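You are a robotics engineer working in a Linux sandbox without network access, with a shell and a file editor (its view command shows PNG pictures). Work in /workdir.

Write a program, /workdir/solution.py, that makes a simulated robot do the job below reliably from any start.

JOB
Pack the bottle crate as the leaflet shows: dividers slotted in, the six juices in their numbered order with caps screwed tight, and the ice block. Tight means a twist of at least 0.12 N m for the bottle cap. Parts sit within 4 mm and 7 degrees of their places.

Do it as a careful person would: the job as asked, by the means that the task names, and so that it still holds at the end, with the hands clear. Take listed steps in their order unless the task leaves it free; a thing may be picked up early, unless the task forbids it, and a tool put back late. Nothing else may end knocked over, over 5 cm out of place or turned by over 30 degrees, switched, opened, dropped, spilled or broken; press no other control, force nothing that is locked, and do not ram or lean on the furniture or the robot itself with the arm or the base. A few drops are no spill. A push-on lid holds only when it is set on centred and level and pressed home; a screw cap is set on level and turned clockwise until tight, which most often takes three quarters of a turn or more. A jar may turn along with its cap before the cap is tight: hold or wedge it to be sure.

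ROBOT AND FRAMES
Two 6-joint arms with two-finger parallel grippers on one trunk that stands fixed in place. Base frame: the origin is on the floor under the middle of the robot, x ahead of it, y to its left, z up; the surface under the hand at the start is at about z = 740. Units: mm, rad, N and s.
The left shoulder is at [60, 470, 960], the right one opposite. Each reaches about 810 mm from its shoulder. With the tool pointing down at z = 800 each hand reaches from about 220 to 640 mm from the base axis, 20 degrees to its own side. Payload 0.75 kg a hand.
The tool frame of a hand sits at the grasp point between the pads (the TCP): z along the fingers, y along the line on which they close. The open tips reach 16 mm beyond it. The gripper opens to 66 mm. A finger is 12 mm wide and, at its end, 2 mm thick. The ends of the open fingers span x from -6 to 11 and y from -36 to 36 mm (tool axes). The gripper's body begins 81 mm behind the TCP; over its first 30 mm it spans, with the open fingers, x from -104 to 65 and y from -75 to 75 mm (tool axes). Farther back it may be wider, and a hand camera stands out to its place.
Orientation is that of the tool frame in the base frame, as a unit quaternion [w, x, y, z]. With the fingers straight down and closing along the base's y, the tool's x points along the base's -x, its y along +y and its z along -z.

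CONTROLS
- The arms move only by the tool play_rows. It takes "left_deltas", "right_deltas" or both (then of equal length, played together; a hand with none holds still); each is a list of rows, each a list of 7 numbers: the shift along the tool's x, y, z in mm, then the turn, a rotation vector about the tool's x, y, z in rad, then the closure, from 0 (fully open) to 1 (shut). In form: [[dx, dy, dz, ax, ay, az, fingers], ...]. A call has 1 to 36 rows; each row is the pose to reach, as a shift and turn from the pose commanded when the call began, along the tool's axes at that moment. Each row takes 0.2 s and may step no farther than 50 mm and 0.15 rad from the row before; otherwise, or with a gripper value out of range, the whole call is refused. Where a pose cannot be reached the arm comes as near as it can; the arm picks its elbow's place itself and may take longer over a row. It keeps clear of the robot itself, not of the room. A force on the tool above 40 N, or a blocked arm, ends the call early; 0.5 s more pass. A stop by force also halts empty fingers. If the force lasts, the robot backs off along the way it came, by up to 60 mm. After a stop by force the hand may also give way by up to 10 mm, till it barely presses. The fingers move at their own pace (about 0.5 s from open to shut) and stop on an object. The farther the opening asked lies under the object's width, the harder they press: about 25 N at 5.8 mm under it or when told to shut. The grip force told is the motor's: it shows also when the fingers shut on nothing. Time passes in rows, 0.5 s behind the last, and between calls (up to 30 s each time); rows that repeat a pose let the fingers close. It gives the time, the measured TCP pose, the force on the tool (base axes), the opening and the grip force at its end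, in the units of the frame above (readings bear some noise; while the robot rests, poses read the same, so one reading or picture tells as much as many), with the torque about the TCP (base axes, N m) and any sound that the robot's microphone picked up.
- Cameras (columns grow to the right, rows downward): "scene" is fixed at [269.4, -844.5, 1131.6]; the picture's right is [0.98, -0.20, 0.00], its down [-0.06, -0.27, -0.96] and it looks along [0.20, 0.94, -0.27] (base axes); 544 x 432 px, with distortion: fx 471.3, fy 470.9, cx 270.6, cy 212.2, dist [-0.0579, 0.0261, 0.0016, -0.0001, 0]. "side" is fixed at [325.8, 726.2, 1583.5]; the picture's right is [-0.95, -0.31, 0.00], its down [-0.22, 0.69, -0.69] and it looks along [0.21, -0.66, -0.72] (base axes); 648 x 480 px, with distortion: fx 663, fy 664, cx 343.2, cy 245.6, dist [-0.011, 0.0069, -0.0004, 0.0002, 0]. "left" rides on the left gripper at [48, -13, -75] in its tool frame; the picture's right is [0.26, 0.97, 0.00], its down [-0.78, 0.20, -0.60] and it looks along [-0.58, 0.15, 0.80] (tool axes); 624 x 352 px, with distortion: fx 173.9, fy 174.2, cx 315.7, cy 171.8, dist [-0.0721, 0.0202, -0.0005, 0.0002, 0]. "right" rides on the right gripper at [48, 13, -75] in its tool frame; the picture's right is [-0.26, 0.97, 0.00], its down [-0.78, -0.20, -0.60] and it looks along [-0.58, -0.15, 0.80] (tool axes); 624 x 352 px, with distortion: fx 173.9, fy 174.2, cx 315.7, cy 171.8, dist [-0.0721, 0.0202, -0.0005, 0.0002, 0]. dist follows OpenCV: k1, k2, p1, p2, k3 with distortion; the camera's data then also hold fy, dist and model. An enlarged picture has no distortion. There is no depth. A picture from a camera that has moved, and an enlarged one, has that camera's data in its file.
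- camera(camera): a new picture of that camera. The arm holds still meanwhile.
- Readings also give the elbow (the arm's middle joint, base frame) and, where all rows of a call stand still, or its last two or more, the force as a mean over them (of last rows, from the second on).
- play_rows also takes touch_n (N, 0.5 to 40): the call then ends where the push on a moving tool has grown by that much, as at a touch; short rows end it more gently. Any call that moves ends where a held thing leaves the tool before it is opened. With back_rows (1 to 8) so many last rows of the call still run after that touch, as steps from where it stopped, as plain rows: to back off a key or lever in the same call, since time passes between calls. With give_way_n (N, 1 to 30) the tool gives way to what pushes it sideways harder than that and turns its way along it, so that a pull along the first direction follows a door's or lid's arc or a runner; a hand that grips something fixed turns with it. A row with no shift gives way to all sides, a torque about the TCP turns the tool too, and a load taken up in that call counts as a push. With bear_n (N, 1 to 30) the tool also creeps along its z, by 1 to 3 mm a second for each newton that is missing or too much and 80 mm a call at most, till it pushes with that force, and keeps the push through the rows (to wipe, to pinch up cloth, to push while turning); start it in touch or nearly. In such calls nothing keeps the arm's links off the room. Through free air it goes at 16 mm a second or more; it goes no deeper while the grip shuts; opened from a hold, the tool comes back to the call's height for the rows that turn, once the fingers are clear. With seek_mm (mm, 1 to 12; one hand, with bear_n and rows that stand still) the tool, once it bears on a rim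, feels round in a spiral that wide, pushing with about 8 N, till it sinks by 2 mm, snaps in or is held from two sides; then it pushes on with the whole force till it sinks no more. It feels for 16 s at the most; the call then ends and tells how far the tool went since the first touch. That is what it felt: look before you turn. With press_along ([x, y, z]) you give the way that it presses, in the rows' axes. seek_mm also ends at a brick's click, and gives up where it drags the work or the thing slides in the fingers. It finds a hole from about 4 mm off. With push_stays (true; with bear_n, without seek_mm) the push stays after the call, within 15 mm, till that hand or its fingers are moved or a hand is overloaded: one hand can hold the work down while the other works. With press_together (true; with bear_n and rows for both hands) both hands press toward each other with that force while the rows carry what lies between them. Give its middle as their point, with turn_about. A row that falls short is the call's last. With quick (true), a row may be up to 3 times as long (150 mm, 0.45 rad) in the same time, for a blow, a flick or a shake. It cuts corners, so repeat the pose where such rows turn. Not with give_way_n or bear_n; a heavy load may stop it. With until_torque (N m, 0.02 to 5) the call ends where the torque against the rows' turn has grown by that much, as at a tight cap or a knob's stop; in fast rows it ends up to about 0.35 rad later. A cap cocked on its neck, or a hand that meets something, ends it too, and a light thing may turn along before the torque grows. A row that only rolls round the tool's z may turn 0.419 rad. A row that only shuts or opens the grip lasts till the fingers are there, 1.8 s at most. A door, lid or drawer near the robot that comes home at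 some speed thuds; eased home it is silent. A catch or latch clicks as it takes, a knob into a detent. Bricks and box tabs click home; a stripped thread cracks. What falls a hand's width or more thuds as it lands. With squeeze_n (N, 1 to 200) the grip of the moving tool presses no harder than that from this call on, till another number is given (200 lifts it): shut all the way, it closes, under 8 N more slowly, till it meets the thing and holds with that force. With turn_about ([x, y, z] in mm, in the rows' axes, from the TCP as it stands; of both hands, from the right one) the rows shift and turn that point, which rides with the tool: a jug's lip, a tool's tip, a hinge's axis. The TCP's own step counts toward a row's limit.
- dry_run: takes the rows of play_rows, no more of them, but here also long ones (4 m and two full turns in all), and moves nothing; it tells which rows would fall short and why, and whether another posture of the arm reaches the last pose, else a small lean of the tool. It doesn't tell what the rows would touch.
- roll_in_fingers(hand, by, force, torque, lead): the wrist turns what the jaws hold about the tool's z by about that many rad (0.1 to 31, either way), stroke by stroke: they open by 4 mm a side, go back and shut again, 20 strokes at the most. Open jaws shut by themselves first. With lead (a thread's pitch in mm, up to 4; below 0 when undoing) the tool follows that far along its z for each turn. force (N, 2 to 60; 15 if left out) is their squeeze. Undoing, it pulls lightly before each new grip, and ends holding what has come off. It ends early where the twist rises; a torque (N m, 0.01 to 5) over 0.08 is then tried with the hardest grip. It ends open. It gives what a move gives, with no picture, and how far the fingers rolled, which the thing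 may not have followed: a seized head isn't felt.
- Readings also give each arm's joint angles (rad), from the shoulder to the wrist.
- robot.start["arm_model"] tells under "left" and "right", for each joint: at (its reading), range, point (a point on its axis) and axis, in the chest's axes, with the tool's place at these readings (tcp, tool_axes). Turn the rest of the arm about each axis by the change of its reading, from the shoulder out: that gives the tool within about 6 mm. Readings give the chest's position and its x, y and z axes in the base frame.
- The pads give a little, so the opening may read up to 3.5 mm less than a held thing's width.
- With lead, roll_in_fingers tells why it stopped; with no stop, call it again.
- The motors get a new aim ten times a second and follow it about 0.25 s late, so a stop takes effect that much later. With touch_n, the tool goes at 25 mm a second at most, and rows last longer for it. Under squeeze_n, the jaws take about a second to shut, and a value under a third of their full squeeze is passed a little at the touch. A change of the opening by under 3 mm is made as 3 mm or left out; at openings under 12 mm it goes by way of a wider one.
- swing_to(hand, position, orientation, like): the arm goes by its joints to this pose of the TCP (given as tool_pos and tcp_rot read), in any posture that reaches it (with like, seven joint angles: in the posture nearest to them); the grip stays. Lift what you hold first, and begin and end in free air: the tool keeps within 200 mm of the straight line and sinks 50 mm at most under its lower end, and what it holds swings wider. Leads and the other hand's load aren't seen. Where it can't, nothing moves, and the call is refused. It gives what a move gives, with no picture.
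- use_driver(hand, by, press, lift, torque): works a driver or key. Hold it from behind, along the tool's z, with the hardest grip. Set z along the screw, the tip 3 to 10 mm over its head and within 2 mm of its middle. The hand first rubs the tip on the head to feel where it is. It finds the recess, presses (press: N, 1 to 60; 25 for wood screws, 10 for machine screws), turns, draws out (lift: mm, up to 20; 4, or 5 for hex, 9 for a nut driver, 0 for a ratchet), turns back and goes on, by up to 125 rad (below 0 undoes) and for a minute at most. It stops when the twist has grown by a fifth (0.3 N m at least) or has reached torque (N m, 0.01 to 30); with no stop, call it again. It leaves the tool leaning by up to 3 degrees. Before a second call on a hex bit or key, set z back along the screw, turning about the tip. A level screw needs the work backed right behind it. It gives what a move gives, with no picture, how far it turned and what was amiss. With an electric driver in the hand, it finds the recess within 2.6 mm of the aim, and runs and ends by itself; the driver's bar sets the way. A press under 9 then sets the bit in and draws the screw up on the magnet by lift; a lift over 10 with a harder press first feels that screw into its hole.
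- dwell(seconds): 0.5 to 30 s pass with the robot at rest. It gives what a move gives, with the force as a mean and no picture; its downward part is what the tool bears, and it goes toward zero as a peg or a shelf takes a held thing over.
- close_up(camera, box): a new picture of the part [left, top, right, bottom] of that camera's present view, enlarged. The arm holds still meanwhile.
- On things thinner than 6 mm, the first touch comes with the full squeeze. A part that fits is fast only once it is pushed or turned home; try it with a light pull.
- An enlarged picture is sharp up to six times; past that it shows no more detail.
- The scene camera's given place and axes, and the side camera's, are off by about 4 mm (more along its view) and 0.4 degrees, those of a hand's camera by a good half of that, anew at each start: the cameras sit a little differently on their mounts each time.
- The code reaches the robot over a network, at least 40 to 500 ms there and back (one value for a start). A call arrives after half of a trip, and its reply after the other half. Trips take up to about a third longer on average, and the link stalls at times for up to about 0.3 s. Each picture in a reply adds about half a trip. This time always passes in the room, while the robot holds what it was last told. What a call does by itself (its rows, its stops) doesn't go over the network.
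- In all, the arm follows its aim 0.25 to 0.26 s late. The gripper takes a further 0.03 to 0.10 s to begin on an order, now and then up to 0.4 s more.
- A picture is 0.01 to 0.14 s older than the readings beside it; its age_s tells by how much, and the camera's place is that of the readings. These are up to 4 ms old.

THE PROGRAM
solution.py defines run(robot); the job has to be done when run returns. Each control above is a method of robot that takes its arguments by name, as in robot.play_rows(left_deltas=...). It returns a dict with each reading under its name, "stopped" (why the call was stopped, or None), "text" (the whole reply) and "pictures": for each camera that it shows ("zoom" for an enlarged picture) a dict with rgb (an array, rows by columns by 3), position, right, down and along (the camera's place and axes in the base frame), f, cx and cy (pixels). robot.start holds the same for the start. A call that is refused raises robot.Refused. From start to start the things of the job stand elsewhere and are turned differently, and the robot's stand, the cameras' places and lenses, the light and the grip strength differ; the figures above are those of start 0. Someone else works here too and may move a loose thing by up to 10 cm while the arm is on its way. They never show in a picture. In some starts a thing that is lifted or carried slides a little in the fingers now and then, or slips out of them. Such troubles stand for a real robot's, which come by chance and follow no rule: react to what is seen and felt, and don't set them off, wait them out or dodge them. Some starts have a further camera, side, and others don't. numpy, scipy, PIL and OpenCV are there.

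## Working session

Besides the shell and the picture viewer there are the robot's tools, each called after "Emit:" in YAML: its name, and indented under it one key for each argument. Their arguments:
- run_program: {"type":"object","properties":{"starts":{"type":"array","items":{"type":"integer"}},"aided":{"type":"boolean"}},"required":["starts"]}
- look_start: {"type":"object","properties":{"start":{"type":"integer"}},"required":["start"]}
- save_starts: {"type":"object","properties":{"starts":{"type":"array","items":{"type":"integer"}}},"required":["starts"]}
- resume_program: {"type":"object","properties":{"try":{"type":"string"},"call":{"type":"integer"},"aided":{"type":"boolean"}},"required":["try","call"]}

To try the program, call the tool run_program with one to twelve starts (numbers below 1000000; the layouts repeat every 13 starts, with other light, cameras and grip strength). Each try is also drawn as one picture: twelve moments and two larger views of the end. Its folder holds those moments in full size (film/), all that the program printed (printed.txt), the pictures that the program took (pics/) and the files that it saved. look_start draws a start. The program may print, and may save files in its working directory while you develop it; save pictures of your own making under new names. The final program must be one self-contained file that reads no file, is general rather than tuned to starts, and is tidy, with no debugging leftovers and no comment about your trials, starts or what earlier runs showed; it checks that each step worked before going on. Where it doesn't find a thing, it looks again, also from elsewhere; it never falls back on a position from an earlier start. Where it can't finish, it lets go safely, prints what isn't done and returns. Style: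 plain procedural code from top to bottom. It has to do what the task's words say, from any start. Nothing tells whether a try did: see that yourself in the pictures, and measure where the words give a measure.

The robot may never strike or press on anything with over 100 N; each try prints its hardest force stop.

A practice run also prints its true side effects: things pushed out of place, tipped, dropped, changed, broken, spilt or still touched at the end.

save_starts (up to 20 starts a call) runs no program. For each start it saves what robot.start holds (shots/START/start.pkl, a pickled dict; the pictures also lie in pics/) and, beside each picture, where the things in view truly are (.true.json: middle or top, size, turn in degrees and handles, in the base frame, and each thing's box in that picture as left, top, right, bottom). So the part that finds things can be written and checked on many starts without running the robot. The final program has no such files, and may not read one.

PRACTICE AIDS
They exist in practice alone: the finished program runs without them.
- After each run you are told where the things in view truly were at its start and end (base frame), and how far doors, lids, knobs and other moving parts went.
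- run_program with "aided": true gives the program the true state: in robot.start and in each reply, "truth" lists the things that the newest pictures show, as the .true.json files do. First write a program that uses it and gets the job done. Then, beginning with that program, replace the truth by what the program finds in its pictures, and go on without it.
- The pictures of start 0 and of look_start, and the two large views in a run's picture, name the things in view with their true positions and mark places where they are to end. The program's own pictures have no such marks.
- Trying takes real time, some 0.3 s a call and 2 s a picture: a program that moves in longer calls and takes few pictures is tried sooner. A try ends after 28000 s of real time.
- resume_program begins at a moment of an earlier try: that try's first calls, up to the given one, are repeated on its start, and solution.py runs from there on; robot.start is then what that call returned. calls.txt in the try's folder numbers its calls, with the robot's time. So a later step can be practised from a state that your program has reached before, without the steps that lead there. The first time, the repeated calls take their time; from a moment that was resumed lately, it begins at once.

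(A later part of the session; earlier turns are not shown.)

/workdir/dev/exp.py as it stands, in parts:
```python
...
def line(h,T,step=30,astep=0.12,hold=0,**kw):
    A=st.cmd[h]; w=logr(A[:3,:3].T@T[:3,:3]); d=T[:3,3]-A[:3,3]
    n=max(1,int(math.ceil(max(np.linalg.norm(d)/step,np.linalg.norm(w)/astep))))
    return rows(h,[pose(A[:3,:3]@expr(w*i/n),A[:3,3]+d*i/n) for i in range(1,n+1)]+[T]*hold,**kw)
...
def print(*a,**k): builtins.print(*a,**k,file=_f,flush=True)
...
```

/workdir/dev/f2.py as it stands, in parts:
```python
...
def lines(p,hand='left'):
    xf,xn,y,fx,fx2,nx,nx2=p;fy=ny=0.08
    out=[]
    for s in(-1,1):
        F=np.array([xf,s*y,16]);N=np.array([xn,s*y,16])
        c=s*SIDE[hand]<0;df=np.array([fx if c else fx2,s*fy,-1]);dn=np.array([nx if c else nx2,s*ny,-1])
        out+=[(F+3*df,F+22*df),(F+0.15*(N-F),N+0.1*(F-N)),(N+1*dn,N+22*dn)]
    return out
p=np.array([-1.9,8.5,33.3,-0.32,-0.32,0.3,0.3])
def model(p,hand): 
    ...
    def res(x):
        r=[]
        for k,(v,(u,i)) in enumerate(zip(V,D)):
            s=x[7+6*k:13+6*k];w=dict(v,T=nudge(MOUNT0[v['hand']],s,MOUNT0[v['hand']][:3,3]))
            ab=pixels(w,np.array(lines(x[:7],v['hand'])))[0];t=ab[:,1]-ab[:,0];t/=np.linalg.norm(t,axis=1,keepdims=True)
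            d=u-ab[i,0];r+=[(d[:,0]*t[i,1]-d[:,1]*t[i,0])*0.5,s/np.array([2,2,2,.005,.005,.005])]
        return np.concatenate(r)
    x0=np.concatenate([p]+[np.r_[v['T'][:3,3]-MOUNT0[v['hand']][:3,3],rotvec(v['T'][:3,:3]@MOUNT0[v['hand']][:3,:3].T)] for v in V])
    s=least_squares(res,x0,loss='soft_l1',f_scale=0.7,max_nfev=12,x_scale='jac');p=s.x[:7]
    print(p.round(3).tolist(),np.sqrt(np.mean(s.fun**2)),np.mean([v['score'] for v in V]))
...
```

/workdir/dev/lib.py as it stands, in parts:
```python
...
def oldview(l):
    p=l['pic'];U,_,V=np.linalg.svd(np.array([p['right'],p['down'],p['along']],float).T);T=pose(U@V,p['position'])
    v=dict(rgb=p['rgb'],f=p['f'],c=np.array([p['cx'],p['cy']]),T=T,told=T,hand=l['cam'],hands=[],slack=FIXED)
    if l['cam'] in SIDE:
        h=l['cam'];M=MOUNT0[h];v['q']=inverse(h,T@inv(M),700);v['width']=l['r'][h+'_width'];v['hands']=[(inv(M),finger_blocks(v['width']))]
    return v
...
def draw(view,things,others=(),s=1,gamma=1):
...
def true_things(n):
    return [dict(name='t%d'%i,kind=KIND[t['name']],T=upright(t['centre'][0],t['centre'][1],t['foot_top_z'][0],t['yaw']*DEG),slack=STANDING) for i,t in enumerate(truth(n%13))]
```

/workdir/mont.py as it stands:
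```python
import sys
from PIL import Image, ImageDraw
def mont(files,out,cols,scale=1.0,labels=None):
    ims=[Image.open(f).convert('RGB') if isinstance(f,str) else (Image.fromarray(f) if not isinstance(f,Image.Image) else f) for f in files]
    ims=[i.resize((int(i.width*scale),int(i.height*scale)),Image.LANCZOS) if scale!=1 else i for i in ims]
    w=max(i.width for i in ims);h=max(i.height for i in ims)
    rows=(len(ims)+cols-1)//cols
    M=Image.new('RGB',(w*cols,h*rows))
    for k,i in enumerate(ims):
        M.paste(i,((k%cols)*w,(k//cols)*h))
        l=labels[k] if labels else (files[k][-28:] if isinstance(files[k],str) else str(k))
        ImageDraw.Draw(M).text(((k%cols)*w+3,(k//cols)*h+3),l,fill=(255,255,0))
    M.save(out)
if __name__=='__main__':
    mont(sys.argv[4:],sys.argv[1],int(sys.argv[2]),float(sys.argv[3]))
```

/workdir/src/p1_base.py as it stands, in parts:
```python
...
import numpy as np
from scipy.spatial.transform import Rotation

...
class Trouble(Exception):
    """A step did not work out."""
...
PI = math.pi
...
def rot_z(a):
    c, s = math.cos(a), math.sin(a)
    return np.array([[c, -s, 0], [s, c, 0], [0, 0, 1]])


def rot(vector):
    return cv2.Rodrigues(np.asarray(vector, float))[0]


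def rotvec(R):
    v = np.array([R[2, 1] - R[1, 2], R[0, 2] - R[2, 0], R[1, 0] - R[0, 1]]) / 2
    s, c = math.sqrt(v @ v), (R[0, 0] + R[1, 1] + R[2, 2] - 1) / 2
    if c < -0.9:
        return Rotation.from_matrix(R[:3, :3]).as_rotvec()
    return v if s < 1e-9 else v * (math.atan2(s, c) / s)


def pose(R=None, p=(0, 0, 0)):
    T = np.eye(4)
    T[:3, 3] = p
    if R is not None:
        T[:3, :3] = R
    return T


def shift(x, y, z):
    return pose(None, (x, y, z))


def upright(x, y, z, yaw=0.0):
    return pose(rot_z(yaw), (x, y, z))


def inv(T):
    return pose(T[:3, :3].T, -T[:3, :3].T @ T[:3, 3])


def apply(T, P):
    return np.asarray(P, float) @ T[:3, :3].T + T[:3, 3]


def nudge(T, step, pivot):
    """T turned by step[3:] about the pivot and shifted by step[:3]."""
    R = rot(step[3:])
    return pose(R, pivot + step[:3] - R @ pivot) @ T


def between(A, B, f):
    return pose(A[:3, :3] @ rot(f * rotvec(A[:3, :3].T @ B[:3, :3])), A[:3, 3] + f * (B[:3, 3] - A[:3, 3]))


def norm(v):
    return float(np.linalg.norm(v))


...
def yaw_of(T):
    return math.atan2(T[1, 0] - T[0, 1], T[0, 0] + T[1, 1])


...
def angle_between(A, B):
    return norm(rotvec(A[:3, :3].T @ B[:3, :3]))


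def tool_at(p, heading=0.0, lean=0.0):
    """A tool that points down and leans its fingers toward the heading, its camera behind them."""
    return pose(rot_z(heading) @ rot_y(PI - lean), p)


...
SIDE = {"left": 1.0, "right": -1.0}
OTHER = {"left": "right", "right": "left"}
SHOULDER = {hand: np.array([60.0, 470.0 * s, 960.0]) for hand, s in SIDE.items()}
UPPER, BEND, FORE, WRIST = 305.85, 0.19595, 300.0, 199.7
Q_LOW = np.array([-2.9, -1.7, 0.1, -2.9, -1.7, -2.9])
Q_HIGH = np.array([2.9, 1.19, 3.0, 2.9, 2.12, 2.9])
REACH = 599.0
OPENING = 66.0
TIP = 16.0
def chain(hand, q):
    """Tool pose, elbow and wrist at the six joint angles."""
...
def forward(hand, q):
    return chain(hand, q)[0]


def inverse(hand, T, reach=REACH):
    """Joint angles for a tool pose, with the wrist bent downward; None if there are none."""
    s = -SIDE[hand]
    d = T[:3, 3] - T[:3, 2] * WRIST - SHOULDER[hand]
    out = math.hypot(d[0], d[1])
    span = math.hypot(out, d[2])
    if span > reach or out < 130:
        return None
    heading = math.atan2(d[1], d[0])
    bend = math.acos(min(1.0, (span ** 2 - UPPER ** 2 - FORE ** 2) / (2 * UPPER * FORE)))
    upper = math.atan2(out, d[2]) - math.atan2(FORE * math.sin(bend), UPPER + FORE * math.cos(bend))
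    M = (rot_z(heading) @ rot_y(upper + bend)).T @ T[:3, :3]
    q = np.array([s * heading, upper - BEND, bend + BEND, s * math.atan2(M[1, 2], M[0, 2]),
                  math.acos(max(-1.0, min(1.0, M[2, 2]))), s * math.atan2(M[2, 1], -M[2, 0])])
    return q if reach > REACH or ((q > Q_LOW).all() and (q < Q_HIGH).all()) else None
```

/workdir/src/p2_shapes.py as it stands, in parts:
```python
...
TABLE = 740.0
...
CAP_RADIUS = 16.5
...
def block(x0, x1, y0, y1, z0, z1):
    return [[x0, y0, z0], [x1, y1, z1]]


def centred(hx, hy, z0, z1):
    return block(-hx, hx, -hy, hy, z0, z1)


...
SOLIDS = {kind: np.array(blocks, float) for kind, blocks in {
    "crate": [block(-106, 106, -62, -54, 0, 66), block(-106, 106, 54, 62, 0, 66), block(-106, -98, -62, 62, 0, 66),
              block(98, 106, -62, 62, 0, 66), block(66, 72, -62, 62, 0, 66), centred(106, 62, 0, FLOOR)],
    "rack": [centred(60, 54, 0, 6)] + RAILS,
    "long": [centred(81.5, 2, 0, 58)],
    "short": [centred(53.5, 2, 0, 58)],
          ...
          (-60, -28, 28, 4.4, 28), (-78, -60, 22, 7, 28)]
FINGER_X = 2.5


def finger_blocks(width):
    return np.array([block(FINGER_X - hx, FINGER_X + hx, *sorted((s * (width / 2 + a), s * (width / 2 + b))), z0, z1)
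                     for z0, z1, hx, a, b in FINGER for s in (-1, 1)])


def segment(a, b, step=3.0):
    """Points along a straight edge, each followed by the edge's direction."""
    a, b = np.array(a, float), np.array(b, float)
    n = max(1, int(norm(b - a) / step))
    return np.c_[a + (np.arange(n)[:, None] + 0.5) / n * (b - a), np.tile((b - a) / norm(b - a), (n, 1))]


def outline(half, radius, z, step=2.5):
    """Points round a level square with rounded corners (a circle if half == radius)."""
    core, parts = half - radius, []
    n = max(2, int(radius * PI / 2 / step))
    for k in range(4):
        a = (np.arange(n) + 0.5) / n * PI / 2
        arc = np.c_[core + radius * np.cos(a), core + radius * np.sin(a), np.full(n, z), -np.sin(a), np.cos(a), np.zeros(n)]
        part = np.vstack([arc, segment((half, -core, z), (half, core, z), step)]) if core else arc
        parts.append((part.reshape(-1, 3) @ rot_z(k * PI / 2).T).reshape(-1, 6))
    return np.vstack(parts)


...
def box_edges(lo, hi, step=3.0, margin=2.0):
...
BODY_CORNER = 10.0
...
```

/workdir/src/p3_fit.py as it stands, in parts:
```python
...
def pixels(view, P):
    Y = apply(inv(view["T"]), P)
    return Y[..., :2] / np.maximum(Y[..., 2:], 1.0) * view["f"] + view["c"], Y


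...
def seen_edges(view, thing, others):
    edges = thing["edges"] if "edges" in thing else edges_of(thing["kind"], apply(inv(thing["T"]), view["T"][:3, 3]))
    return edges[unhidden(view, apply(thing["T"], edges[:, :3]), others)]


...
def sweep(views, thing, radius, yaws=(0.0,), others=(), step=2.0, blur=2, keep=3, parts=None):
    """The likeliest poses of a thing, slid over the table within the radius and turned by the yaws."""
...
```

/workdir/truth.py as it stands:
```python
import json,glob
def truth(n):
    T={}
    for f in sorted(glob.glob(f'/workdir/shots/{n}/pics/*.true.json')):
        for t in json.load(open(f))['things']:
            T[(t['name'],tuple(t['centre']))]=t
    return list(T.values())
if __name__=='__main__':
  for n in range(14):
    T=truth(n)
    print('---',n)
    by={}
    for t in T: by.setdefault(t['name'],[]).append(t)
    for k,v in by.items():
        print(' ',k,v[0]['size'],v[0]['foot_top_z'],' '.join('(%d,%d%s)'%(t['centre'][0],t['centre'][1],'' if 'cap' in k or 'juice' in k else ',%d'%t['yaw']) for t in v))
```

```bash
cd /workdir/dev; python3 - <<'E'
s=open('f2.py').read()
s=s.replace("xf,xn,y,fx,fx2,nx,nx2=p;fy=ny=0.08","xf,xn,y,fx,fy,nx,ny,xo,yo=p")
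s=s.replace("c=s*SIDE[hand]<0;df=np.array([fx if c else fx2,s*fy,-1]);dn=np.array([nx if c else nx2,s*ny,-1])","df=np.array([fx,s*fy,-1]);dn=np.array([nx,s*ny,-1]);O=np.array([xo,s*yo,16])")
s=s.replace("(N+1*dn,N+22*dn)","(O+1*dn,O+22*dn)").replace("[-1.9,8.5,33.3,-0.32,-0.32,0.3,0.3]","[-1.88,8.55,33.26,-0.322,0.08,0.193,0.468,8.55,33.4]")
s=s.replace("x[7+6*k:13+6*k]","x[9+6*k:15+6*k]").replace("x[:7]","x[:9]").replace("s.x[7:]","s.x[9:]").replace("max_nfev=12","max_nfev=25")
open('f2.py','w').write(s)
E
python3 f2.py
```

```text
[-1.847, -20362.698, 33.251, -0.323, 0.081, 0.193, 0.467, 8.537, 33.49] 0.22761442953867614 0.9916600709160169Traceback (most recent call last):
  File "/workdir/dev/f2.py", line 27, in <module>
    P,Y,u,nn=project_edges(v,np.eye(4),E);ok=in_frame(v,u,Y);e,g=match_edges(v,u,nn,8 if it<2 else 3);ok&=g>0.03
                                                                 ~~~~~~~~~~~^^^^^^^^^^^^^^^^^^^^^^^^^
  File "/workdir/src/p3_fit.py", line 77, in match_edges
    gx, gy = (lookup(g, u[:, None] + s[None, :, None] * n[:, None]) for g in gradients(view))
    ^^^^^^
  File "/workdir/src/p3_fit.py", line 77, in <genexpr>
    gx, gy = (lookup(g, u[:, None] + s[None, :, None] * n[:, None]) for g in gradients(view))
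              ~~~~~~^^^^^^^^^^^^^^^^^^^^^^^^^^^^^^^^^^^^^^^^^^^^^^^
  File "/workdir/src/p3_fit.py", line 24, in lookup
    return cv2.remap(image, u[..., 0], u[..., 1], cv2.INTER_LINEAR, borderValue=0)
           ~~~~~~~~~^^^^^^^^^^^^^^^^^^^^^^^^^^^^^^^^^^^^^^^^^^^^^^^^^^^^^^^^^^^^^^
cv2.error: OpenCV(4.12.0) /io/opencv/modules/imgproc/src/imgwarp.cpp:1713: error: (-215:Assertion failed) dst.cols < SHRT_MAX && dst.rows < SHRT_MAX && src.cols < SHRT_MAX && src.rows < SHRT_MAX in function 'remap'
```

```bash
cd /workdir/dev; cat > v2.py <<'E'
from lib import *
ims=[]
for n,c in ((0,'side'),(5,'scene'),(17,'scene')):
    s=pickle.load(open(f'/workdir/shots/{n}/start.pkl','rb'));p=s['pictures'][c]
    v=oldview(dict(pic=p,cam=c));K=np.array([[p['f'],0,p['cx']],[0,p['f'],p['cy']],[0,0,1]])
    img=cv2.undistort((255*(p['rgb']/255.)**0.6).astype(np.uint8),K,np.array(p['dist'],float))
    for x,z,col in ((200,740,(0,255,0)),(170,835,(255,0,0)),(150,800,(0,0,255))):
        for y in range(-400,401,25):
            u=pixels(v,np.array([[x,y,z]],float))[0][0];cv2.circle(img,tuple(u.round().astype(int)),1,col,-1)
    ims.append(img)
mont(ims,'../m.png',3)
E
python3 v2.py
```

```text
(no output)
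```

View /workdir/m.png

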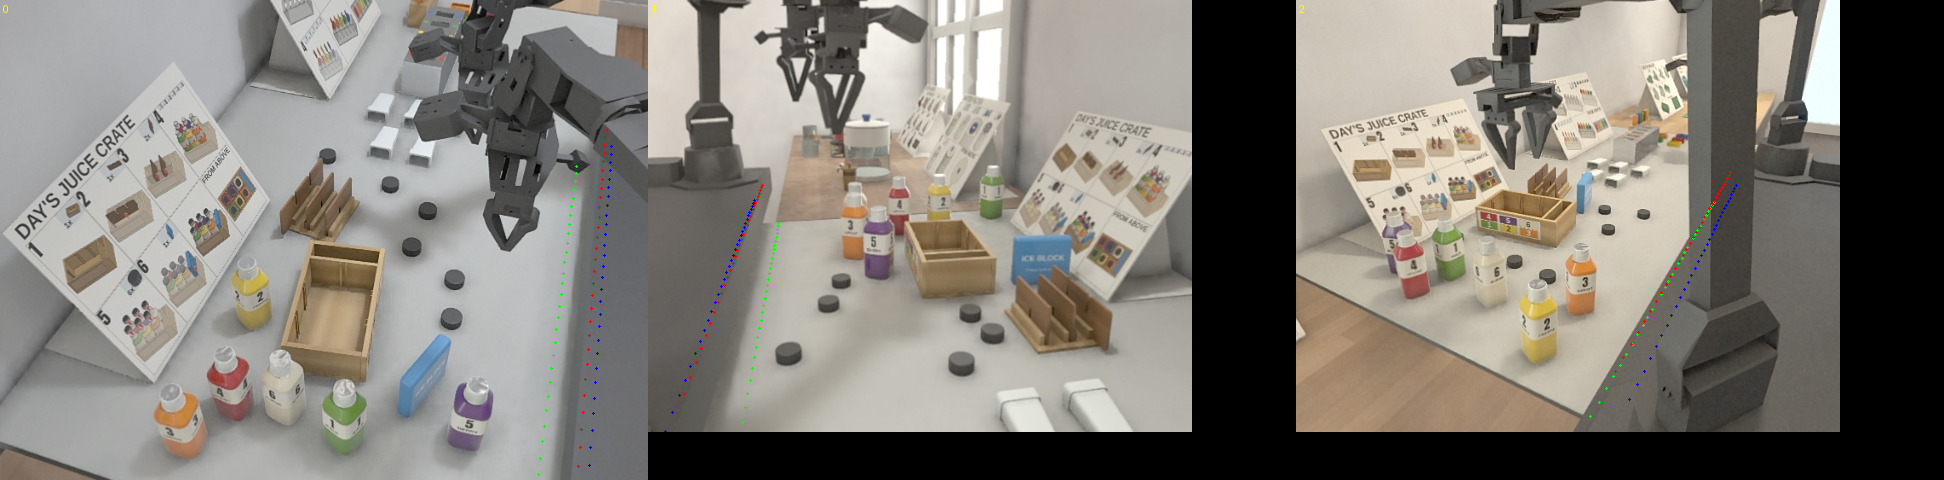

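```bash
cd /workdir/src; cat > p4_arm.py <<'E'
# ---------------------------------------------------------------- moving the arms
# The motors' readings differ from the true joint angles by an "offset" per joint. The joints
# also sag and stick, so every command is set ahead of the wanted angles by that much.

MOUNT = {"left": pose(rot([-0.5436, -0.4197, 1.2653]), [47.46, -12.39, -74.52]),
         "right": pose(rot([-0.4477, -0.5841, 1.7595]), [47.29, 12.31, -75.47])}
MASS = {"bottle": 0.22, "ice": 0.17, "long": 0.02, "short": 0.02, "cap": 0.0, "crate": 0.0}

link = {}
arms = {}
world = {}


def connect(robot):
    link.update(robot=robot, now=robot.start, clutter=np.zeros((0, 3)))
    world.clear()
    for hand in SIDE:
        aim = pose(Rotation.from_quat(np.roll(robot.start[hand + "_tcp_rot"], -1)).as_matrix(), robot.start[hand + "_tool_pos"])
        arms[hand] = dict(offset=np.zeros(6), mount=MOUNT[hand], aim=aim, aim_known=False, closure=0.0, held=None, grip=None)


def call(control, **arguments):
    try:
        link["now"] = getattr(link["robot"], control)(**arguments)
    except link["robot"].Refused as refusal:
        raise Trouble(f"{control} was refused: {refusal}") from None
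    return link["now"]


def width(hand):
    return link["now"][hand + "_width"]


def joints(hand):
    """True joint angles: the readings, sharpened by the finer reading of the tool's place, and their offsets."""
    q = np.delete(np.array(link["now"][hand + "_joint angles"], float), 2)
    p = forward(hand, q)[:3, 3]
    J = np.array([(forward(hand, q + d)[:3, 3] - p) / 1e-4 for d in 1e-4 * np.eye(6)]).T
    return q + J.T @ np.linalg.solve(J @ J.T + 1e4 * np.eye(3), link["now"][hand + "_tool_pos"] - p) + arms[hand]["offset"]


def tool(hand):
    return forward(hand, joints(hand))


def sag_and_friction(hand, q):
    """By how much each joint hangs under its load, and by how much it trails either way."""
    T, elbow, wrist = chain(hand, q)
    out = np.append((wrist - SHOULDER[hand])[:2], 0)
    load = MASS[world[arms[hand]["held"]]["kind"]] if arms[hand]["held"] else 0.0
    weights = ((0.88, elbow), (0.4, wrist), (0.9, wrist + 70 * T[:3, 2]), (load, T[:3, 3]))
    shoulder_load, elbow_load = (9.81e-3 * sum(m * (p - o) @ out / norm(out) for m, p in weights) for o in (SHOULDER[hand], elbow))
    return (np.array([0, 2.55 * shoulder_load, 2.1 * elbow_load, 0, 1.5, 0]) / 1000,
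            np.array([1.5, 1.5 * shoulder_load, 1.6 * max(elbow_load, 1.0), 3, 3, 2.5]) / 1000)


def play(hand, aims, **options):
    """Send commanded poses as rows; tells why the arm was stopped, or None."""
    arm, poses = arms[hand], []
    for aim in aims:
        last = poses[-1] if poses else arm["aim"]
        n = int(max(norm(aim[:3, 3] - last[:3, 3]) / 48, angle_between(aim, last) / 0.122)) + 1
        poses += [between(last, aim, (i + 1) / n) for i in range(n)]
    while poses:
        first = arm["aim"]
        count = next((i for i, T in enumerate(poses) if i == 36 or angle_between(first, T) > 2.0), len(poses))
        part, poses = poses[:count], poses[count:]
        steps = [inv(first) @ T for T in part]
        rows = [[*map(float, D[:3, 3]), *map(float, rotvec(D)), arm["closure"]] for D in steps]
        stopped = call("play_rows", **{hand + "_deltas": rows}, **options)["stopped"]
        arm["aim"] = part[-1]
        if stopped:
            reached = forward(hand, joints(hand) - arm["offset"])
            way = [between(A, B, f) for A, B in zip([first] + part, part) for f in np.linspace(0, 1, 30)]
            arm.update(aim=min(way, key=lambda T: norm(T[:3, 3] - reached[:3, 3])), aim_known=False)
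            return stopped
    return None


def follow(hand, path, **options):
    """Lead the arm through these true joint angles."""
    arm, q, aims = arms[hand], joints(hand), []
    sag, friction = sag_and_friction(hand, q)
    aimed = inverse(hand, arm["aim"], np.inf)
    lead = np.zeros(6) if aimed is None else np.clip((aimed + arm["offset"] - q + sag) / friction, -1, 1)
    for goal in path:
        lead, q = np.clip(lead + (goal - q) / 0.0015, -1, 1), goal
        sag, friction = sag_and_friction(hand, q)
        command = q - arm["offset"] - sag + lead * friction
        command[2] = max(command[2], BEND + 0.1)
        aims.append(forward(hand, command))
    return play(hand, aims, **options)


def fix_aim(hand):
    """After a stop the commanded pose is only guessed; a swing on the spot makes it known again."""
    arm, q = arms[hand], joints(hand)
    if not arm["aim_known"]:
        q = q - arm["offset"] - sag_and_friction(hand, q)[0]
        aim = forward(hand, q)
        call("swing_to", hand=hand, position=aim[:3, 3].tolist(), like=np.insert(q, 2, 0).tolist(),
             orientation=np.roll(Rotation.from_matrix(aim[:3, :3]).as_quat(), 1).tolist())
        arm.update(aim=aim, aim_known=True)


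def slide(hand, goal, step=25.0, **options):
    """Move the tool on a straight line."""
    start = tool(hand)
    n = int(max(norm(goal[:3, 3] - start[:3, 3]) / step, angle_between(start, goal) / 0.09)) + 1
    path = [inverse(hand, between(start, goal, (i + 1) / n), REACH + 5) for i in range(n)]
    if any(q is None for q in path):
        raise Trouble(f"the {hand} arm does not reach")
    return follow(hand, path, **options)


def settle(hand, goal, within=0.8, tries=3):
    for _ in range(tries):
        if norm(tool(hand)[:3, 3] - goal[:3, 3]) > within or angle_between(tool(hand), goal) > 0.008:
            slide(hand, goal)


def set_fingers(hand, opening, **options):
    arms[hand]["closure"] = float(np.clip(1 - opening / OPENING, 0, 1))
    play(hand, [arms[hand]["aim"]], **options)
    return width(hand)


# ---------------------------------------------------------------- taking pictures

def camera_pose(hand, q):
    return forward(hand, q) @ arms[hand]["mount"]


def hand_blocks(hand, eye_pose):
    return inv(eye_pose) @ tool(hand), np.vstack([finger_blocks(width(hand)), HAND_BODY])


def zoom(hand, box):
    """An undistorted view of that part of a hand camera's picture."""
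    picture = link["robot"].close_up(camera=hand, box=[int(v) for v in box])["pictures"]["zoom"]
    u, _, vt = np.linalg.svd(np.array([picture["right"], picture["down"], picture["along"]], float).T)
    read = inverse(hand, pose(u @ vt, picture["position"]) @ inv(MOUNT[hand]), np.inf)
    T = camera_pose(hand, read + arms[hand]["offset"])
    return dict(rgb=picture["rgb"], f=picture["f"], c=np.array([picture["cx"], picture["cy"]]), T=T, believed=T, hand=hand, read=read,
                slack=CALIBRATED, hands=[(inv(arms[hand]["mount"]), finger_blocks(width(hand))), hand_blocks(OTHER[hand], T)])


def zoom_on(hand, points, margin=12.0):
    """A view that holds these points, with a margin in mm round them."""
    lens = link["robot"].start["pictures"][hand]
    size = np.array(lens["rgb"].shape[1::-1])
    Y = apply(inv(camera_pose(hand, joints(hand))), points)
    Y[:, 2] = np.maximum(Y[:, 2], 40)
    x = np.clip(Y[:, :2] / Y[:, 2:], -1.6, 1.6)
    r2 = (x * x).sum(1, keepdims=True)
    u = x * (1 + lens["dist"][0] * r2 + lens["dist"][1] * r2 * r2) * lens["f"] + (lens["cx"], lens["cy"])
    pad = margin * lens["f"] / Y[:, 2:]
    low, high = (u - pad).min(0), (u + pad).max(0)
    half = size / 2 * np.clip(((high - low) / size).max(), 1 / 6, 0.7)
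    middle = np.clip((low + high) / 2, half, size - half)
    return zoom(hand, [*(middle - half), *(middle + half)])


def corners(thing):
    low, high = SOLIDS[thing["kind"]][:, 0].min(0), SOLIDS[thing["kind"]][:, 1].max(0)
    return apply(thing["T"], [(x, y, z) for x in (low[0], high[0]) for y in (low[1], high[1]) for z in (low[2], high[2])])


def looking_at(hand, point, heading, lean, distance):
    """The tool pose that has the point in the part of the picture that the fingers leave free."""
    T = tool_at((0, 0, 0), heading, lean)
    return shift(*(np.asarray(point) - apply(T @ arms[hand]["mount"], distance * np.array([0, -0.45, 0.89])))) @ T


E
python3 - <<'E'
s=open('p1_base.py').read()
s=s.replace("""    span = math.hypot(out, d[2])
    if span > reach or out < 130:
        return None
""","""    span = math.hypot(out, d[2])
    if span > reach or out < 130:
        return None
""")
s=s.replace("""    upper = math.atan2(out""","""    upper = math.atan2(out""")
s=s.replace("Q_LOW = np.array([-2.9, -1.7, 0.1, -2.9, -1.7, -2.9])","Q_LOW = np.array([-2.9, -1.7, 0.1, -2.6, 0.25, -2.9])").replace("Q_HIGH = np.array([2.9, 1.19, 3.0, 2.9, 2.12, 2.9])","Q_HIGH = np.array([2.9, 1.19, 3.0, 2.6, 2.12, 2.9])")
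open('p1_base.py','w').write(s)
s=open('p2_shapes.py').read()
s=s.replace("""FINGER_X = 2.5

""","""FINGER_X = 3.0
HAND_BODY = np.array([block(-25, 25, -75, 75, -100, -75), block(-112, 35, -24, 24, -140, -95), block(40, 64, -25, 25, -95, -70),
                      block(-34, 34, -34, 34, -230, -95)], float)

""")
s=s.replace("""def outline(half""","""def finger_edges():
    \"\"\"The outline of the open fingers as their own camera sees it.\"\"\"
    parts = []
    for s in (-1, 1):
        far, near = np.array([-1.88, s * 33.26, TIP]), np.array([8.55, s * 33.26, TIP])
        far_edge, near_edge = np.array([-0.322, s * 0.08, -1]), np.array([0.193, s * 0.468, -1])
        parts += [segment(far + 3 * far_edge, far + 22 * far_edge, 0.7), segment(near + near_edge, near + 22 * near_edge, 0.7),
                  segment(0.85 * far + 0.15 * near, 0.1 * far + 0.9 * near, 0.4)]
    return np.vstack(parts)


def outline(half""")
open('p2_shapes.py','w').write(s)
E
cat > p5_plan.py <<'E'
# ---------------------------------------------------------------- keeping clear
# Hands and carried things are sets of balls (x, y, z, radius); what they must not touch
# is a set of blocks whose upright edges are rounded.

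PLATFORM = (185.0, 838.0)
LEAFLET_FOOT, LEAFLET_SLOPE = 700.0, 0.7
ROUNDED = {kind: (blocks, np.zeros(len(blocks))) for kind, blocks in SOLIDS.items()}
ROUNDED["bottle"] = np.array([centred(14, 14, 0, 99), centred(6, 6, 99, 106), centred(0, 0, 106, 128)]), np.array([10, 15, 14])
ROUNDED["cap"] = np.array([centred(0, 0, 0, 16)]), np.array([CAP_RADIUS])
ROUNDED["ice"] = np.array([centred(46, 7, 0, 88)]), np.array([4])
BODY_BALLS = np.array([(x, y, -88, 17) for x in (-10, 10) for y in range(-60, 61, 20)]
                      + [(x, y, -116, 25) for x in (-40, -65, -90) for y in (-4, 4)]
                      + [(x, y, -83, 17) for x in (30, 52) for y in (-13, 13)]
                      + [(0, 0, z, 36) for z in (-120, -150, -175, -200)], float)


def finger_balls(opening):
    balls = []
    for h in (0, 4, 8, 13, 18, 24, 31, 38, 46, 55, 65, 78):
        inner, outer, n = 0.08 * h, min(2 + 0.467 * h, 28), 3 + int(h > 12) * 2
        for y, half in ((inner, min(5.4 + 0.32 * h, 28)), (outer, min(5.4 + 0.19 * h, 20))):
            balls += [(FINGER_X + x, s * (opening / 2 + y), TIP - h, 0) for x in np.linspace(-half, half, n) for s in (-1, 1)]
    return np.array(balls)


def thing_balls(kind):
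    if kind in ("bottle", "cap"):
        half, radius, levels = (24, BODY_CORNER, (0, 25, 50, 75, 98)) if kind == "bottle" else (CAP_RADIUS, CAP_RADIUS, (0, 16))
        points = np.vstack([outline(half, radius, z, 7.0) for z in levels])
    else:
        points = np.vstack(box_edges(SOLIDS[kind][:, 0].min(0), SOLIDS[kind][:, 1].max(0), 8.0, -4.0 * (kind == "crate")))
    return np.c_[points[:, :3], np.zeros(len(points))]


THING_BALLS = {kind: thing_balls(kind) for kind in SOLIDS}


def moved_balls(T, balls):
    return np.c_[apply(T, balls[:, :3]), balls[:, 3]]


def arm_balls(hand, q, fingers=None):
    """Balls for the forearm and the hand's body, followed by those given in the tool's frame."""
    T, elbow, wrist = chain(hand, q)
    forearm = np.c_[wrist + np.linspace(0.12, 1, 8)[:, None] * (elbow - wrist), np.full(8, 38)]
    return np.vstack([forearm, moved_balls(T, BODY_BALLS if fingers is None else np.vstack([BODY_BALLS, fingers]))])


def gap_to_things(balls, things, far=40.0):
    """The least distance between the balls and the things, at most far."""
    for thing in things:
        blocks, radius = ROUNDED[thing["kind"]]
        P = apply(inv(thing["T"]), balls[:, :3])
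        outside = np.maximum(blocks[:, 0].min(0) - P, P - blocks[:, 1].max(0)).max(1)
        near = outside - balls[:, 3] - radius.max() < far
        if near.any():
            d = np.maximum(np.maximum(blocks[:, 0] - P[near, None], P[near, None] - blocks[:, 1]), 0)
            d = np.hypot(np.maximum(np.hypot(d[..., 0], d[..., 1]) - radius, 0), d[..., 2])
            far = min(far, float((d.min(1) - balls[near, 3]).min()))
    return far


def gap_to_room(balls):
    """The least distance to the robot's platform and, for all but the fingers, to the table and the leaflet."""
    x, _, z, r = balls.T
    platform = np.hypot(np.maximum(x - PLATFORM[0], 0), np.maximum(z - PLATFORM[1], 0))
    leaflet = (LEAFLET_FOOT + LEAFLET_SLOPE * (z - TABLE) - x) / math.hypot(1, LEAFLET_SLOPE)
    return float((np.where(r > 0, np.minimum(platform, np.minimum(z - TABLE, leaflet)), platform) - r).min())


def gap_to_clutter(balls):
    """The least level distance between low balls and what stands on the table without being part of the job."""
    low = balls[balls[:, 2] - balls[:, 3] < TABLE + 75]
    if not len(low) or not len(link["clutter"]):
        return 60.0
    return min(60.0, float((link["clutter_tree"].query(low[:, :2], distance_upper_bound=100)[0] - low[:, 3]).min()))


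def gap_between_arms(balls, other_balls):
    return float((cdist(balls[:, :3], other_balls[:, :3]) - balls[:, 3:] - other_balls[:, 3]).min())


def coarse_arm(hand, q):
    fingers = np.array([(FINGER_X, y, z, r) for z, r in ((0, 18), (-28, 24), (-55, 30)) for y in (-36, 0, 36)], float)
    return arm_balls(hand, q, fingers)


def others_than(*names):
    return [thing for name, thing in world.items() if name not in names and all(arm["held"] != name for arm in arms.values())]


def clearance(hand, q, fingers, things):
    balls = arm_balls(hand, q, fingers)
    return min(gap_to_things(balls, things), gap_to_room(balls))


# ---------------------------------------------------------------- finding a way

def wrist_of(T):
    return T[:3, 3] - WRIST * T[:3, 2]


def swung(A, B, f, turn):
    """A pose between A and B: the wrist goes straight while the tool turns by so much about the vertical."""
    R = rot_z(f * turn) @ A[:3, :3] @ rot(f * rotvec(A[:3, :3].T @ rot_z(-turn) @ B[:3, :3]))
    return pose(R, (1 - f) * wrist_of(A) + f * wrist_of(B) + WRIST * R[:, 2])


def within_reach(hand, T):
    """T drawn level toward the shoulder as far as the arm needs."""
    d = wrist_of(T) - SHOULDER[hand]
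    out = math.sqrt(max((REACH - 4) ** 2 - d[2] ** 2, 0))
    return shift(*d[:2] * min(0.0, out / math.hypot(d[0], d[1]) - 1), 0) @ T


def joint_path(hand, q, legs, step=30.0):
    """Joint angles along legs (from, to, turn), close enough for rows; None if the arm can't follow them."""
    path = []
    for A, B, turn in legs:
        size = max(norm(B[:3, 3] - A[:3, 3]) / step, (abs(turn) + angle_between(pose(rot_z(turn)) @ A, B)) / 0.1)
        n = int(size + 0.95)
        for i in range(n):
            q, last = inverse(hand, swung(A, B, (i + 1) / n, turn)), q
            if q is None or np.abs(q - last).max() > 0.5:
                return None
            path.append(q)
    return path


def ways(hand, start, goal):
    """Ways from start to goal, the short and low ones first."""
    turn = yaw_of(goal @ inv(start))
    inward = np.array([300.0, 230.0 * SIDE[hand], 0])
    for detour in (None, 0.5, 1.0):
        for level in (0, 870, 910, 950, 990, 1030, 1080):
            A, B = (within_reach(hand, shift(0, 0, level - T[2, 3]) @ T) if T[2, 3] < level else T for T in (start, goal))
            for way_round in (turn, turn - math.copysign(2 * PI, turn)):
                middle = [(A, B, way_round)]
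                if detour:
                    M = swung(A, B, 0.5, way_round)
                    M = shift(*detour * (inward - M[:3, 3] * (1, 1, 0))) @ M
                    middle = [(A, M, way_round / 2), (M, B, way_round / 2)]
                yield [(start, A, 0.0)] + middle + [(B, goal, 0.0)]


def find_way(hand, goal):
    """Joint angles of a way on which the hand and what it holds keep their distance from everything."""
    arm, q, q_goal = arms[hand], joints(hand), inverse(hand, goal)
    if q_goal is None:
        raise Trouble(f"the {hand} arm does not reach")
    fingers, things = finger_balls(width(hand)), others_than()
    if arm["held"]:
        fingers = np.vstack([fingers, moved_balls(arm["grip"], THING_BALLS[world[arm["held"]]["kind"]])])
    ends = [(apply(forward(hand, end), (0, 0, 0)), clearance(hand, end, fingers, things) - 1.5) for end in (q, q_goal)]
    for legs in ways(hand, within_reach(hand, forward(hand, q)), goal):
        path = joint_path(hand, q, legs)
        if path is None:
            continue
        for step in [f * a + (1 - f) * b for a, b in zip([q] + path, path) for f in (0.5, 0)]:
            balls = arm_balls(hand, step, fingers)
            place = forward(hand, step)[:3, 3]
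            needed = min(20.0, *(max(gap, 0.5) + 0.1 * max(norm(place - end) - 20, 0) for end, gap in ends))
            if min(gap_to_things(balls, things), gap_to_room(balls), gap_to_clutter(balls) + 20 * (needed < 20)) < needed:
                break
        else:
            return path
    raise Trouble(f"the {hand} arm finds no free way")


def resting_pose(hand):
    return tool_at((290, 400 * SIDE[hand], 1040), -0.25 * SIDE[hand])


def make_room(hand, path):
    """Send the other arm to rest if it is near these joint angles."""
    other = coarse_arm(OTHER[hand], joints(OTHER[hand]))
    if any(gap_between_arms(coarse_arm(hand, q), other) < 35 for q in path):
        if norm(tool(OTHER[hand])[:3, 3] - resting_pose(OTHER[hand])[:3, 3]) > 30:
            travel(OTHER[hand], resting_pose(OTHER[hand]), polite=False)


def travel(hand, goal, polite=True):
    """Go to the goal through free air."""
    fix_aim(hand)
    path = find_way(hand, goal)
    if polite:
        make_room(hand, path)
    stopped = follow(hand, path) if path else None
    if stopped or norm(tool(hand)[:3, 3] - goal[:3, 3]) > 20:
        raise Trouble(f"the {hand} arm was held up on its way: {stopped}")


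E
sed -i 's/^from scipy.spatial.transform import Rotation/from scipy.spatial import cKDTree\nfrom scipy.spatial.distance import cdist\nfrom scipy.spatial.transform import Rotation/' p1_base.py
```

```text
(no output)
```

```bash
cd /workdir/src; cat > p6_calibrate.py <<'E'
# ---------------------------------------------------------------- calibrating the arms

OFFSET_SLACK = np.array([0.02, 0.015, 0.015, 0.05, 0.03, 0.05])
MOUNT_SLACK = np.array([0.4, 0.4, 0.4, 0.005, 0.005, 0.005])


def new_thing(name, kind, T, slack=STANDING):
    return dict(name=name, kind=kind, T=T, slack=slack, score=0.0, count=0)


def measure_mount(hand):
    """Place the camera on its hand by the outline of the open fingers."""
    view = dict(zoom(hand, (215, 100, 415, 212)), T=MOUNT[hand], hands=[], slack=(3, 3, 3, 0.005, 0.005, 0.005))
    fingers = dict(new_thing("fingers", "fingers", np.eye(4), FIXED), edges=finger_edges())
    fit([view], [fingers], reaches=(40, 30, 20, 14, 10, 6, 4, 3))
    if fingers["score"] > 0.75:
        arms[hand].update(mount=view["T"], measured_mount=view["T"])
    return fingers["score"] > 0.75


def sight_crate(view, guess, radius, yaws):
    """The crate as one view of uncertain pose shows it, or None."""
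    best = None
    for T in sweep([view], new_thing("crate", "crate", guess), radius, yaws, step=5.0, blur=3, keep=4):
        for half_turn in (0, PI):
            trial, crate = dict(view, slack=UNCALIBRATED), new_thing("crate", "crate", T @ upright(0, 0, 0, half_turn), FIXED)
            fit([trial], [crate], reaches=(14, 12, 10, 8, 6, 4, 3, 2.5, 2.5))
            crate.update(hand=view["hand"], read=view["read"], seen=inv(trial["T"]) @ crate["T"], merit=crate["score"] * crate["count"] ** 0.3)
            if crate["score"] > 0.5 and crate["count"] > 200 and (best is None or crate["merit"] > best["merit"]):
                best = crate
    return best


def calibrate(sightings):
    """Set the joint offsets and mounts that make all sightings of the crate agree; gives the crate's pose."""
    first = camera_pose(sightings[0]["hand"], sightings[0]["read"] + arms[sightings[0]["hand"]]["offset"]) @ sightings[0]["seen"]

    def unpack(x):
        found = {hand: (x[k:k + 6] * OFFSET_SLACK, nudge(arms[hand].get("measured_mount", MOUNT[hand]), x[k + 6:k + 12] * MOUNT_SLACK, np.array([0, 0, TIP])))
                 for hand, k in zip(SIDE, (0, 12))}
        return found, upright(first[0, 3] + 40 * x[24], first[1, 3] + 40 * x[25], TABLE, yaw_of(first) + 0.3 * x[26])

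    def misfits(x):
        found, crate = unpack(x)
        out = []
        for s in sightings:
            offset, mount = found[s["hand"]]
            D = inv(crate) @ forward(s["hand"], s["read"] + offset) @ mount @ s["seen"]
            turn = rotvec(D)
            turn = rotvec(D @ upright(0, 0, 0, PI)) if abs(turn[2]) > PI / 2 else turn
            out.append(np.r_[apply(D, (0, 0, 50)) - (0, 0, 50), turn / 0.0045])
        return np.array(out)

    x, weight = np.zeros(27), np.ones((len(sightings), 1))
    for _ in range(10):
        r = misfits(x)
        J = np.array([(weight * (misfits(x + d) - r)).ravel() / 1e-3 for d in 1e-3 * np.eye(27)]).T
        x -= np.linalg.solve(J.T @ J + np.eye(27), J.T @ (weight * r).ravel() + x)
        r = np.linalg.norm(misfits(x), axis=1, keepdims=True)
        weight = 1 / np.sqrt(1 + (r / 4) ** 2)
    found, crate = unpack(x)
    for s, misfit in zip(sightings, r.ravel()):
        s["misfit"] = misfit
    for hand, (offset, mount) in found.items():
        arms[hand].update(offset=offset, mount=mount)
    turned = sum(np.sign(math.cos(yaw_of(inv(crate) @ camera_pose(s["hand"], s["read"]) @ s["seen"]))) for s in sightings)
    return crate @ upright(0, 0, 0, PI * (turned < 0))


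def refresh(view):
    view["T"] = view["believed"] = camera_pose(view["hand"], view["read"] + arms[view["hand"]]["offset"])


E
cd ../dev; cat >> lib.py <<'E'

def load_survey(n):
    L=pickle.load(open(f'/workdir/runs/008_start{n}/log.pkl','rb'))
    for h in SIDE: arms[h]=dict(offset=np.zeros(6),mount=MOUNT[h],held=None)
    V=[]
    for l in L:
        if l['cam'] in SIDE:
            v=oldview(l);v['read']=inverse(v['hand'],v['T']@inv(MOUNT[v['hand']]),np.inf);v['slack']=CALIBRATED
            if l['tag']=='survey': V.append(v)
            elif v['width']>60:
                globals()['zoom']=lambda h,b:v
                assert measure_mount(v['hand'])
    for v in V: refresh(v);v['hands']=[(inv(arms[v['hand']]['mount']),finger_blocks(66))]
    return V
STARTS=(7,8,9,10,11,12,14,15,16,17,18,19)
E
cat > c2.py <<'E'
from lib import *
out={}
for n in STARTS:
    V=load_survey(n);TT=true_things(n);crate=[t for t in TT if t['kind']=='crate'][0];S=[];t0=time.process_time()
    for i,v in enumerate(V):
        if len(seen_edges(v,crate,[]))>200:
            s=sight_crate(v,crate['T']@shift(15,-10,0),70,np.radians([-9,-6,-3,0,3,6,9]))
            if s: S.append(s);s['i']=i
    T=calibrate(S)
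    print(n,[(s['i'],round(s['score'],2),s['count'],round(float(s['misfit']),1),int(abs(yaw_of(inv(crate['T'])@s['T']))>2)) for s in S],round(time.process_time()-t0,1))
    print('   err',(T-crate['T'])[:2,3],round(yaw_of(inv(crate['T'])@T)/DEG,1),arms['left']['offset']*1000,arms['right']['offset']*1000)
    out[n]={h:dict(arms[h]) for h in SIDE}
pickle.dump(out,open('cal0.pkl','wb'))
E
python3 c2.py
```

```text
7 [(0, 0.87, 209, 2.3, 1), (1, 0.99, 354, 1.3, 0), (2, 0.99, 470, 1.1, 0), (3, 0.98, 494, 1.5, 0), (6, 0.99, 343, 1.2, 0)] 2.0
   err [-2.7  -1.41] -0.0 [ 10.98   3.65  -4.29 -27.48  20.88   9.57] [ 16.67   0.35  -8.11 -34.44  17.05 115.63]
8 [(2, 0.98, 527, 1.1, 0), (3, 0.88, 378, 21.8, 0), (5, 0.89, 208, 0.7, 0), (6, 0.93, 579, 4.0, 0), (7, 0.98, 553, 2.2, 0)] 1.9
   err [-3.13  4.6 ] 0.6 [ 12.77  -1.45  -2.37 -51.05  17.38 -22.27] [-12.32   1.35 -13.16  56.44  13.76  -0.32]
9 [(1, 0.99, 260, 1.9, 0), (2, 0.98, 435, 0.8, 0), (3, 0.98, 521, 1.3, 0), (6, 0.99, 352, 0.9, 0), (7, 0.92, 279, 1.5, 0)] 1.5
   err [0.73 1.35] -0.3 [  7.78   2.28  -5.41 -27.83   5.09  34.26] [ 13.72   0.99  -3.53 -39.74 -11.03  -2.1 ]
10 [(1, 0.96, 318, 6.7, 0), (2, 0.99, 480, 1.4, 0), (3, 0.89, 600, 12.8, 0)] 1.0
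   err [0.54 1.88] -0.3 [  2.53   3.87  -7.08 -31.29  19.97  25.43] [0. 0. 0. 0. 0. 0.]
11 [(2, 0.99, 353, 1.3, 0), (3, 0.94, 280, 4.1, 0), (5, 0.77, 224, 2.5, 1), (6, 1.0, 407, 2.8, 0), (7, 0.98, 577, 0.9, 0)] 1.5
   err [-1.79  1.28] -0.2 [ 15.83  -0.28  -8.09 -36.98  12.18  67.56] [ -5.32   0.23  -4.59   8.54  15.84 -66.32]
12 [(2, 0.96, 305, 1.5, 0), (3, 0.95, 651, 4.5, 0), (6, 1.0, 250, 0.7, 0), (7, 0.93, 489, 1.2, 0)] 1.4
   err [ 7.46 -0.49] -0.3 [ 12.62   6.01 -12.51 -20.04 -33.48  36.65] [  2.93   4.19 -11.11 -16.16 -18.25  -7.4 ]
14 [(2, 0.71, 269, 36.5, 1), (3, 0.92, 506, 1.2, 0), (6, 0.78, 246, 1.2, 1), (7, 0.98, 485, 1.1, 0)] 1.2
   err [-7.49  9.4 ] -180.0 [  4.7   -7.18  -7.04 -20.58  35.09  20.22] [ -9.45  -3.38  -2.43  66.51  27.33 -64.4 ]
15 [(2, 0.98, 624, 0.5, 0), (3, 0.94, 344, 20.3, 0), (6, 0.98, 532, 0.5, 0), (7, 1.0, 529, 0.3, 0)] 1.8
   err [-0.72  1.12] 0.6 [-20.83  -4.6   -2.19  45.62  13.81  71.28] [ -4.47  -0.22  -1.11  16.42   2.23 -18.52]
16 [(2, 0.99, 444, 1.5, 0), (3, 0.93, 365, 20.6, 0), (5, 0.69, 211, 44.9, 0), (6, 0.96, 528, 1.6, 0), (7, 0.92, 480, 22.7, 0)] 1.7
   err [-7.76  4.79] 0.3 [ 30.61   2.8   -3.58 -91.78  34.75 -21.4 ] [ 12.34   4.33  -6.07 -26.33  29.41 -35.67]
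17 [(2, 0.95, 600, 0.7, 0), (3, 0.96, 564, 1.8, 0), (6, 0.96, 577, 1.0, 0), (7, 0.99, 624, 2.6, 0)] 1.4
   err [-4.38  0.96] -0.0 [  7.47   0.78  -6.29 -20.34  26.69  22.3 ] [ 13.51  -1.54  -8.21 -14.35  17.27 -47.34]
18 [(2, 0.99, 524, 0.7, 0), (3, 0.97, 529, 0.8, 0), (6, 0.96, 436, 1.1, 0), (7, 0.93, 470, 0.7, 0)] 1.6
   err [-4.84  5.63] -0.1 [  4.63   0.31  -0.82 -28.63  36.87 -34.81] [  2.05   1.56  -1.27   9.15  16.5  -90.61]
19 [(2, 0.99, 612, 0.7, 0), (3, 0.92, 375, 21.2, 0), (6, 0.96, 508, 2.1, 0), (7, 0.95, 525, 1.6, 0)] 1.5
   err [-2.36 -1.43] 0.2 [ 2.29 -5.25 -4.8   3.27  4.3  26.7 ] [-6.14 -0.6  -6.25 16.98 21.28 24.4 ]
```

```bash
cd /workdir/dev; cat > c3.py <<'E'
from lib import *
ims=[]
for n,i in ((15,3),(19,3),(16,7),(10,3)):
    V=load_survey(n);TT=true_things(n);crate=[t for t in TT if t['kind']=='crate'][0];v=V[i]
    s=sight_crate(v,crate['T']@shift(15,-10,0),70,np.radians([-9,-6,-3,0,3,6,9]))
    w=dict(v,T=crate['T']@inv(s['seen']));print((inv(v['T'])@w['T'])[:3,3],rotvec(inv(v['T'])@w['T'])/DEG)
    ims.append(draw(w,[crate],s=1.5))
mont(ims,'../m.png',2)
E
python3 c3.py
```

```text
[-0.22 48.11  1.2 ] [ 7.44  2.23 -4.24]
[-9.4  44.18 -0.62] [ 5.17  1.84 -1.27]
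[-10.2   50.31   7.93] [ 5.62  0.12 -2.79]
[17.9   8.49 -8.24] [ 0.03  0.17 -1.88]
```

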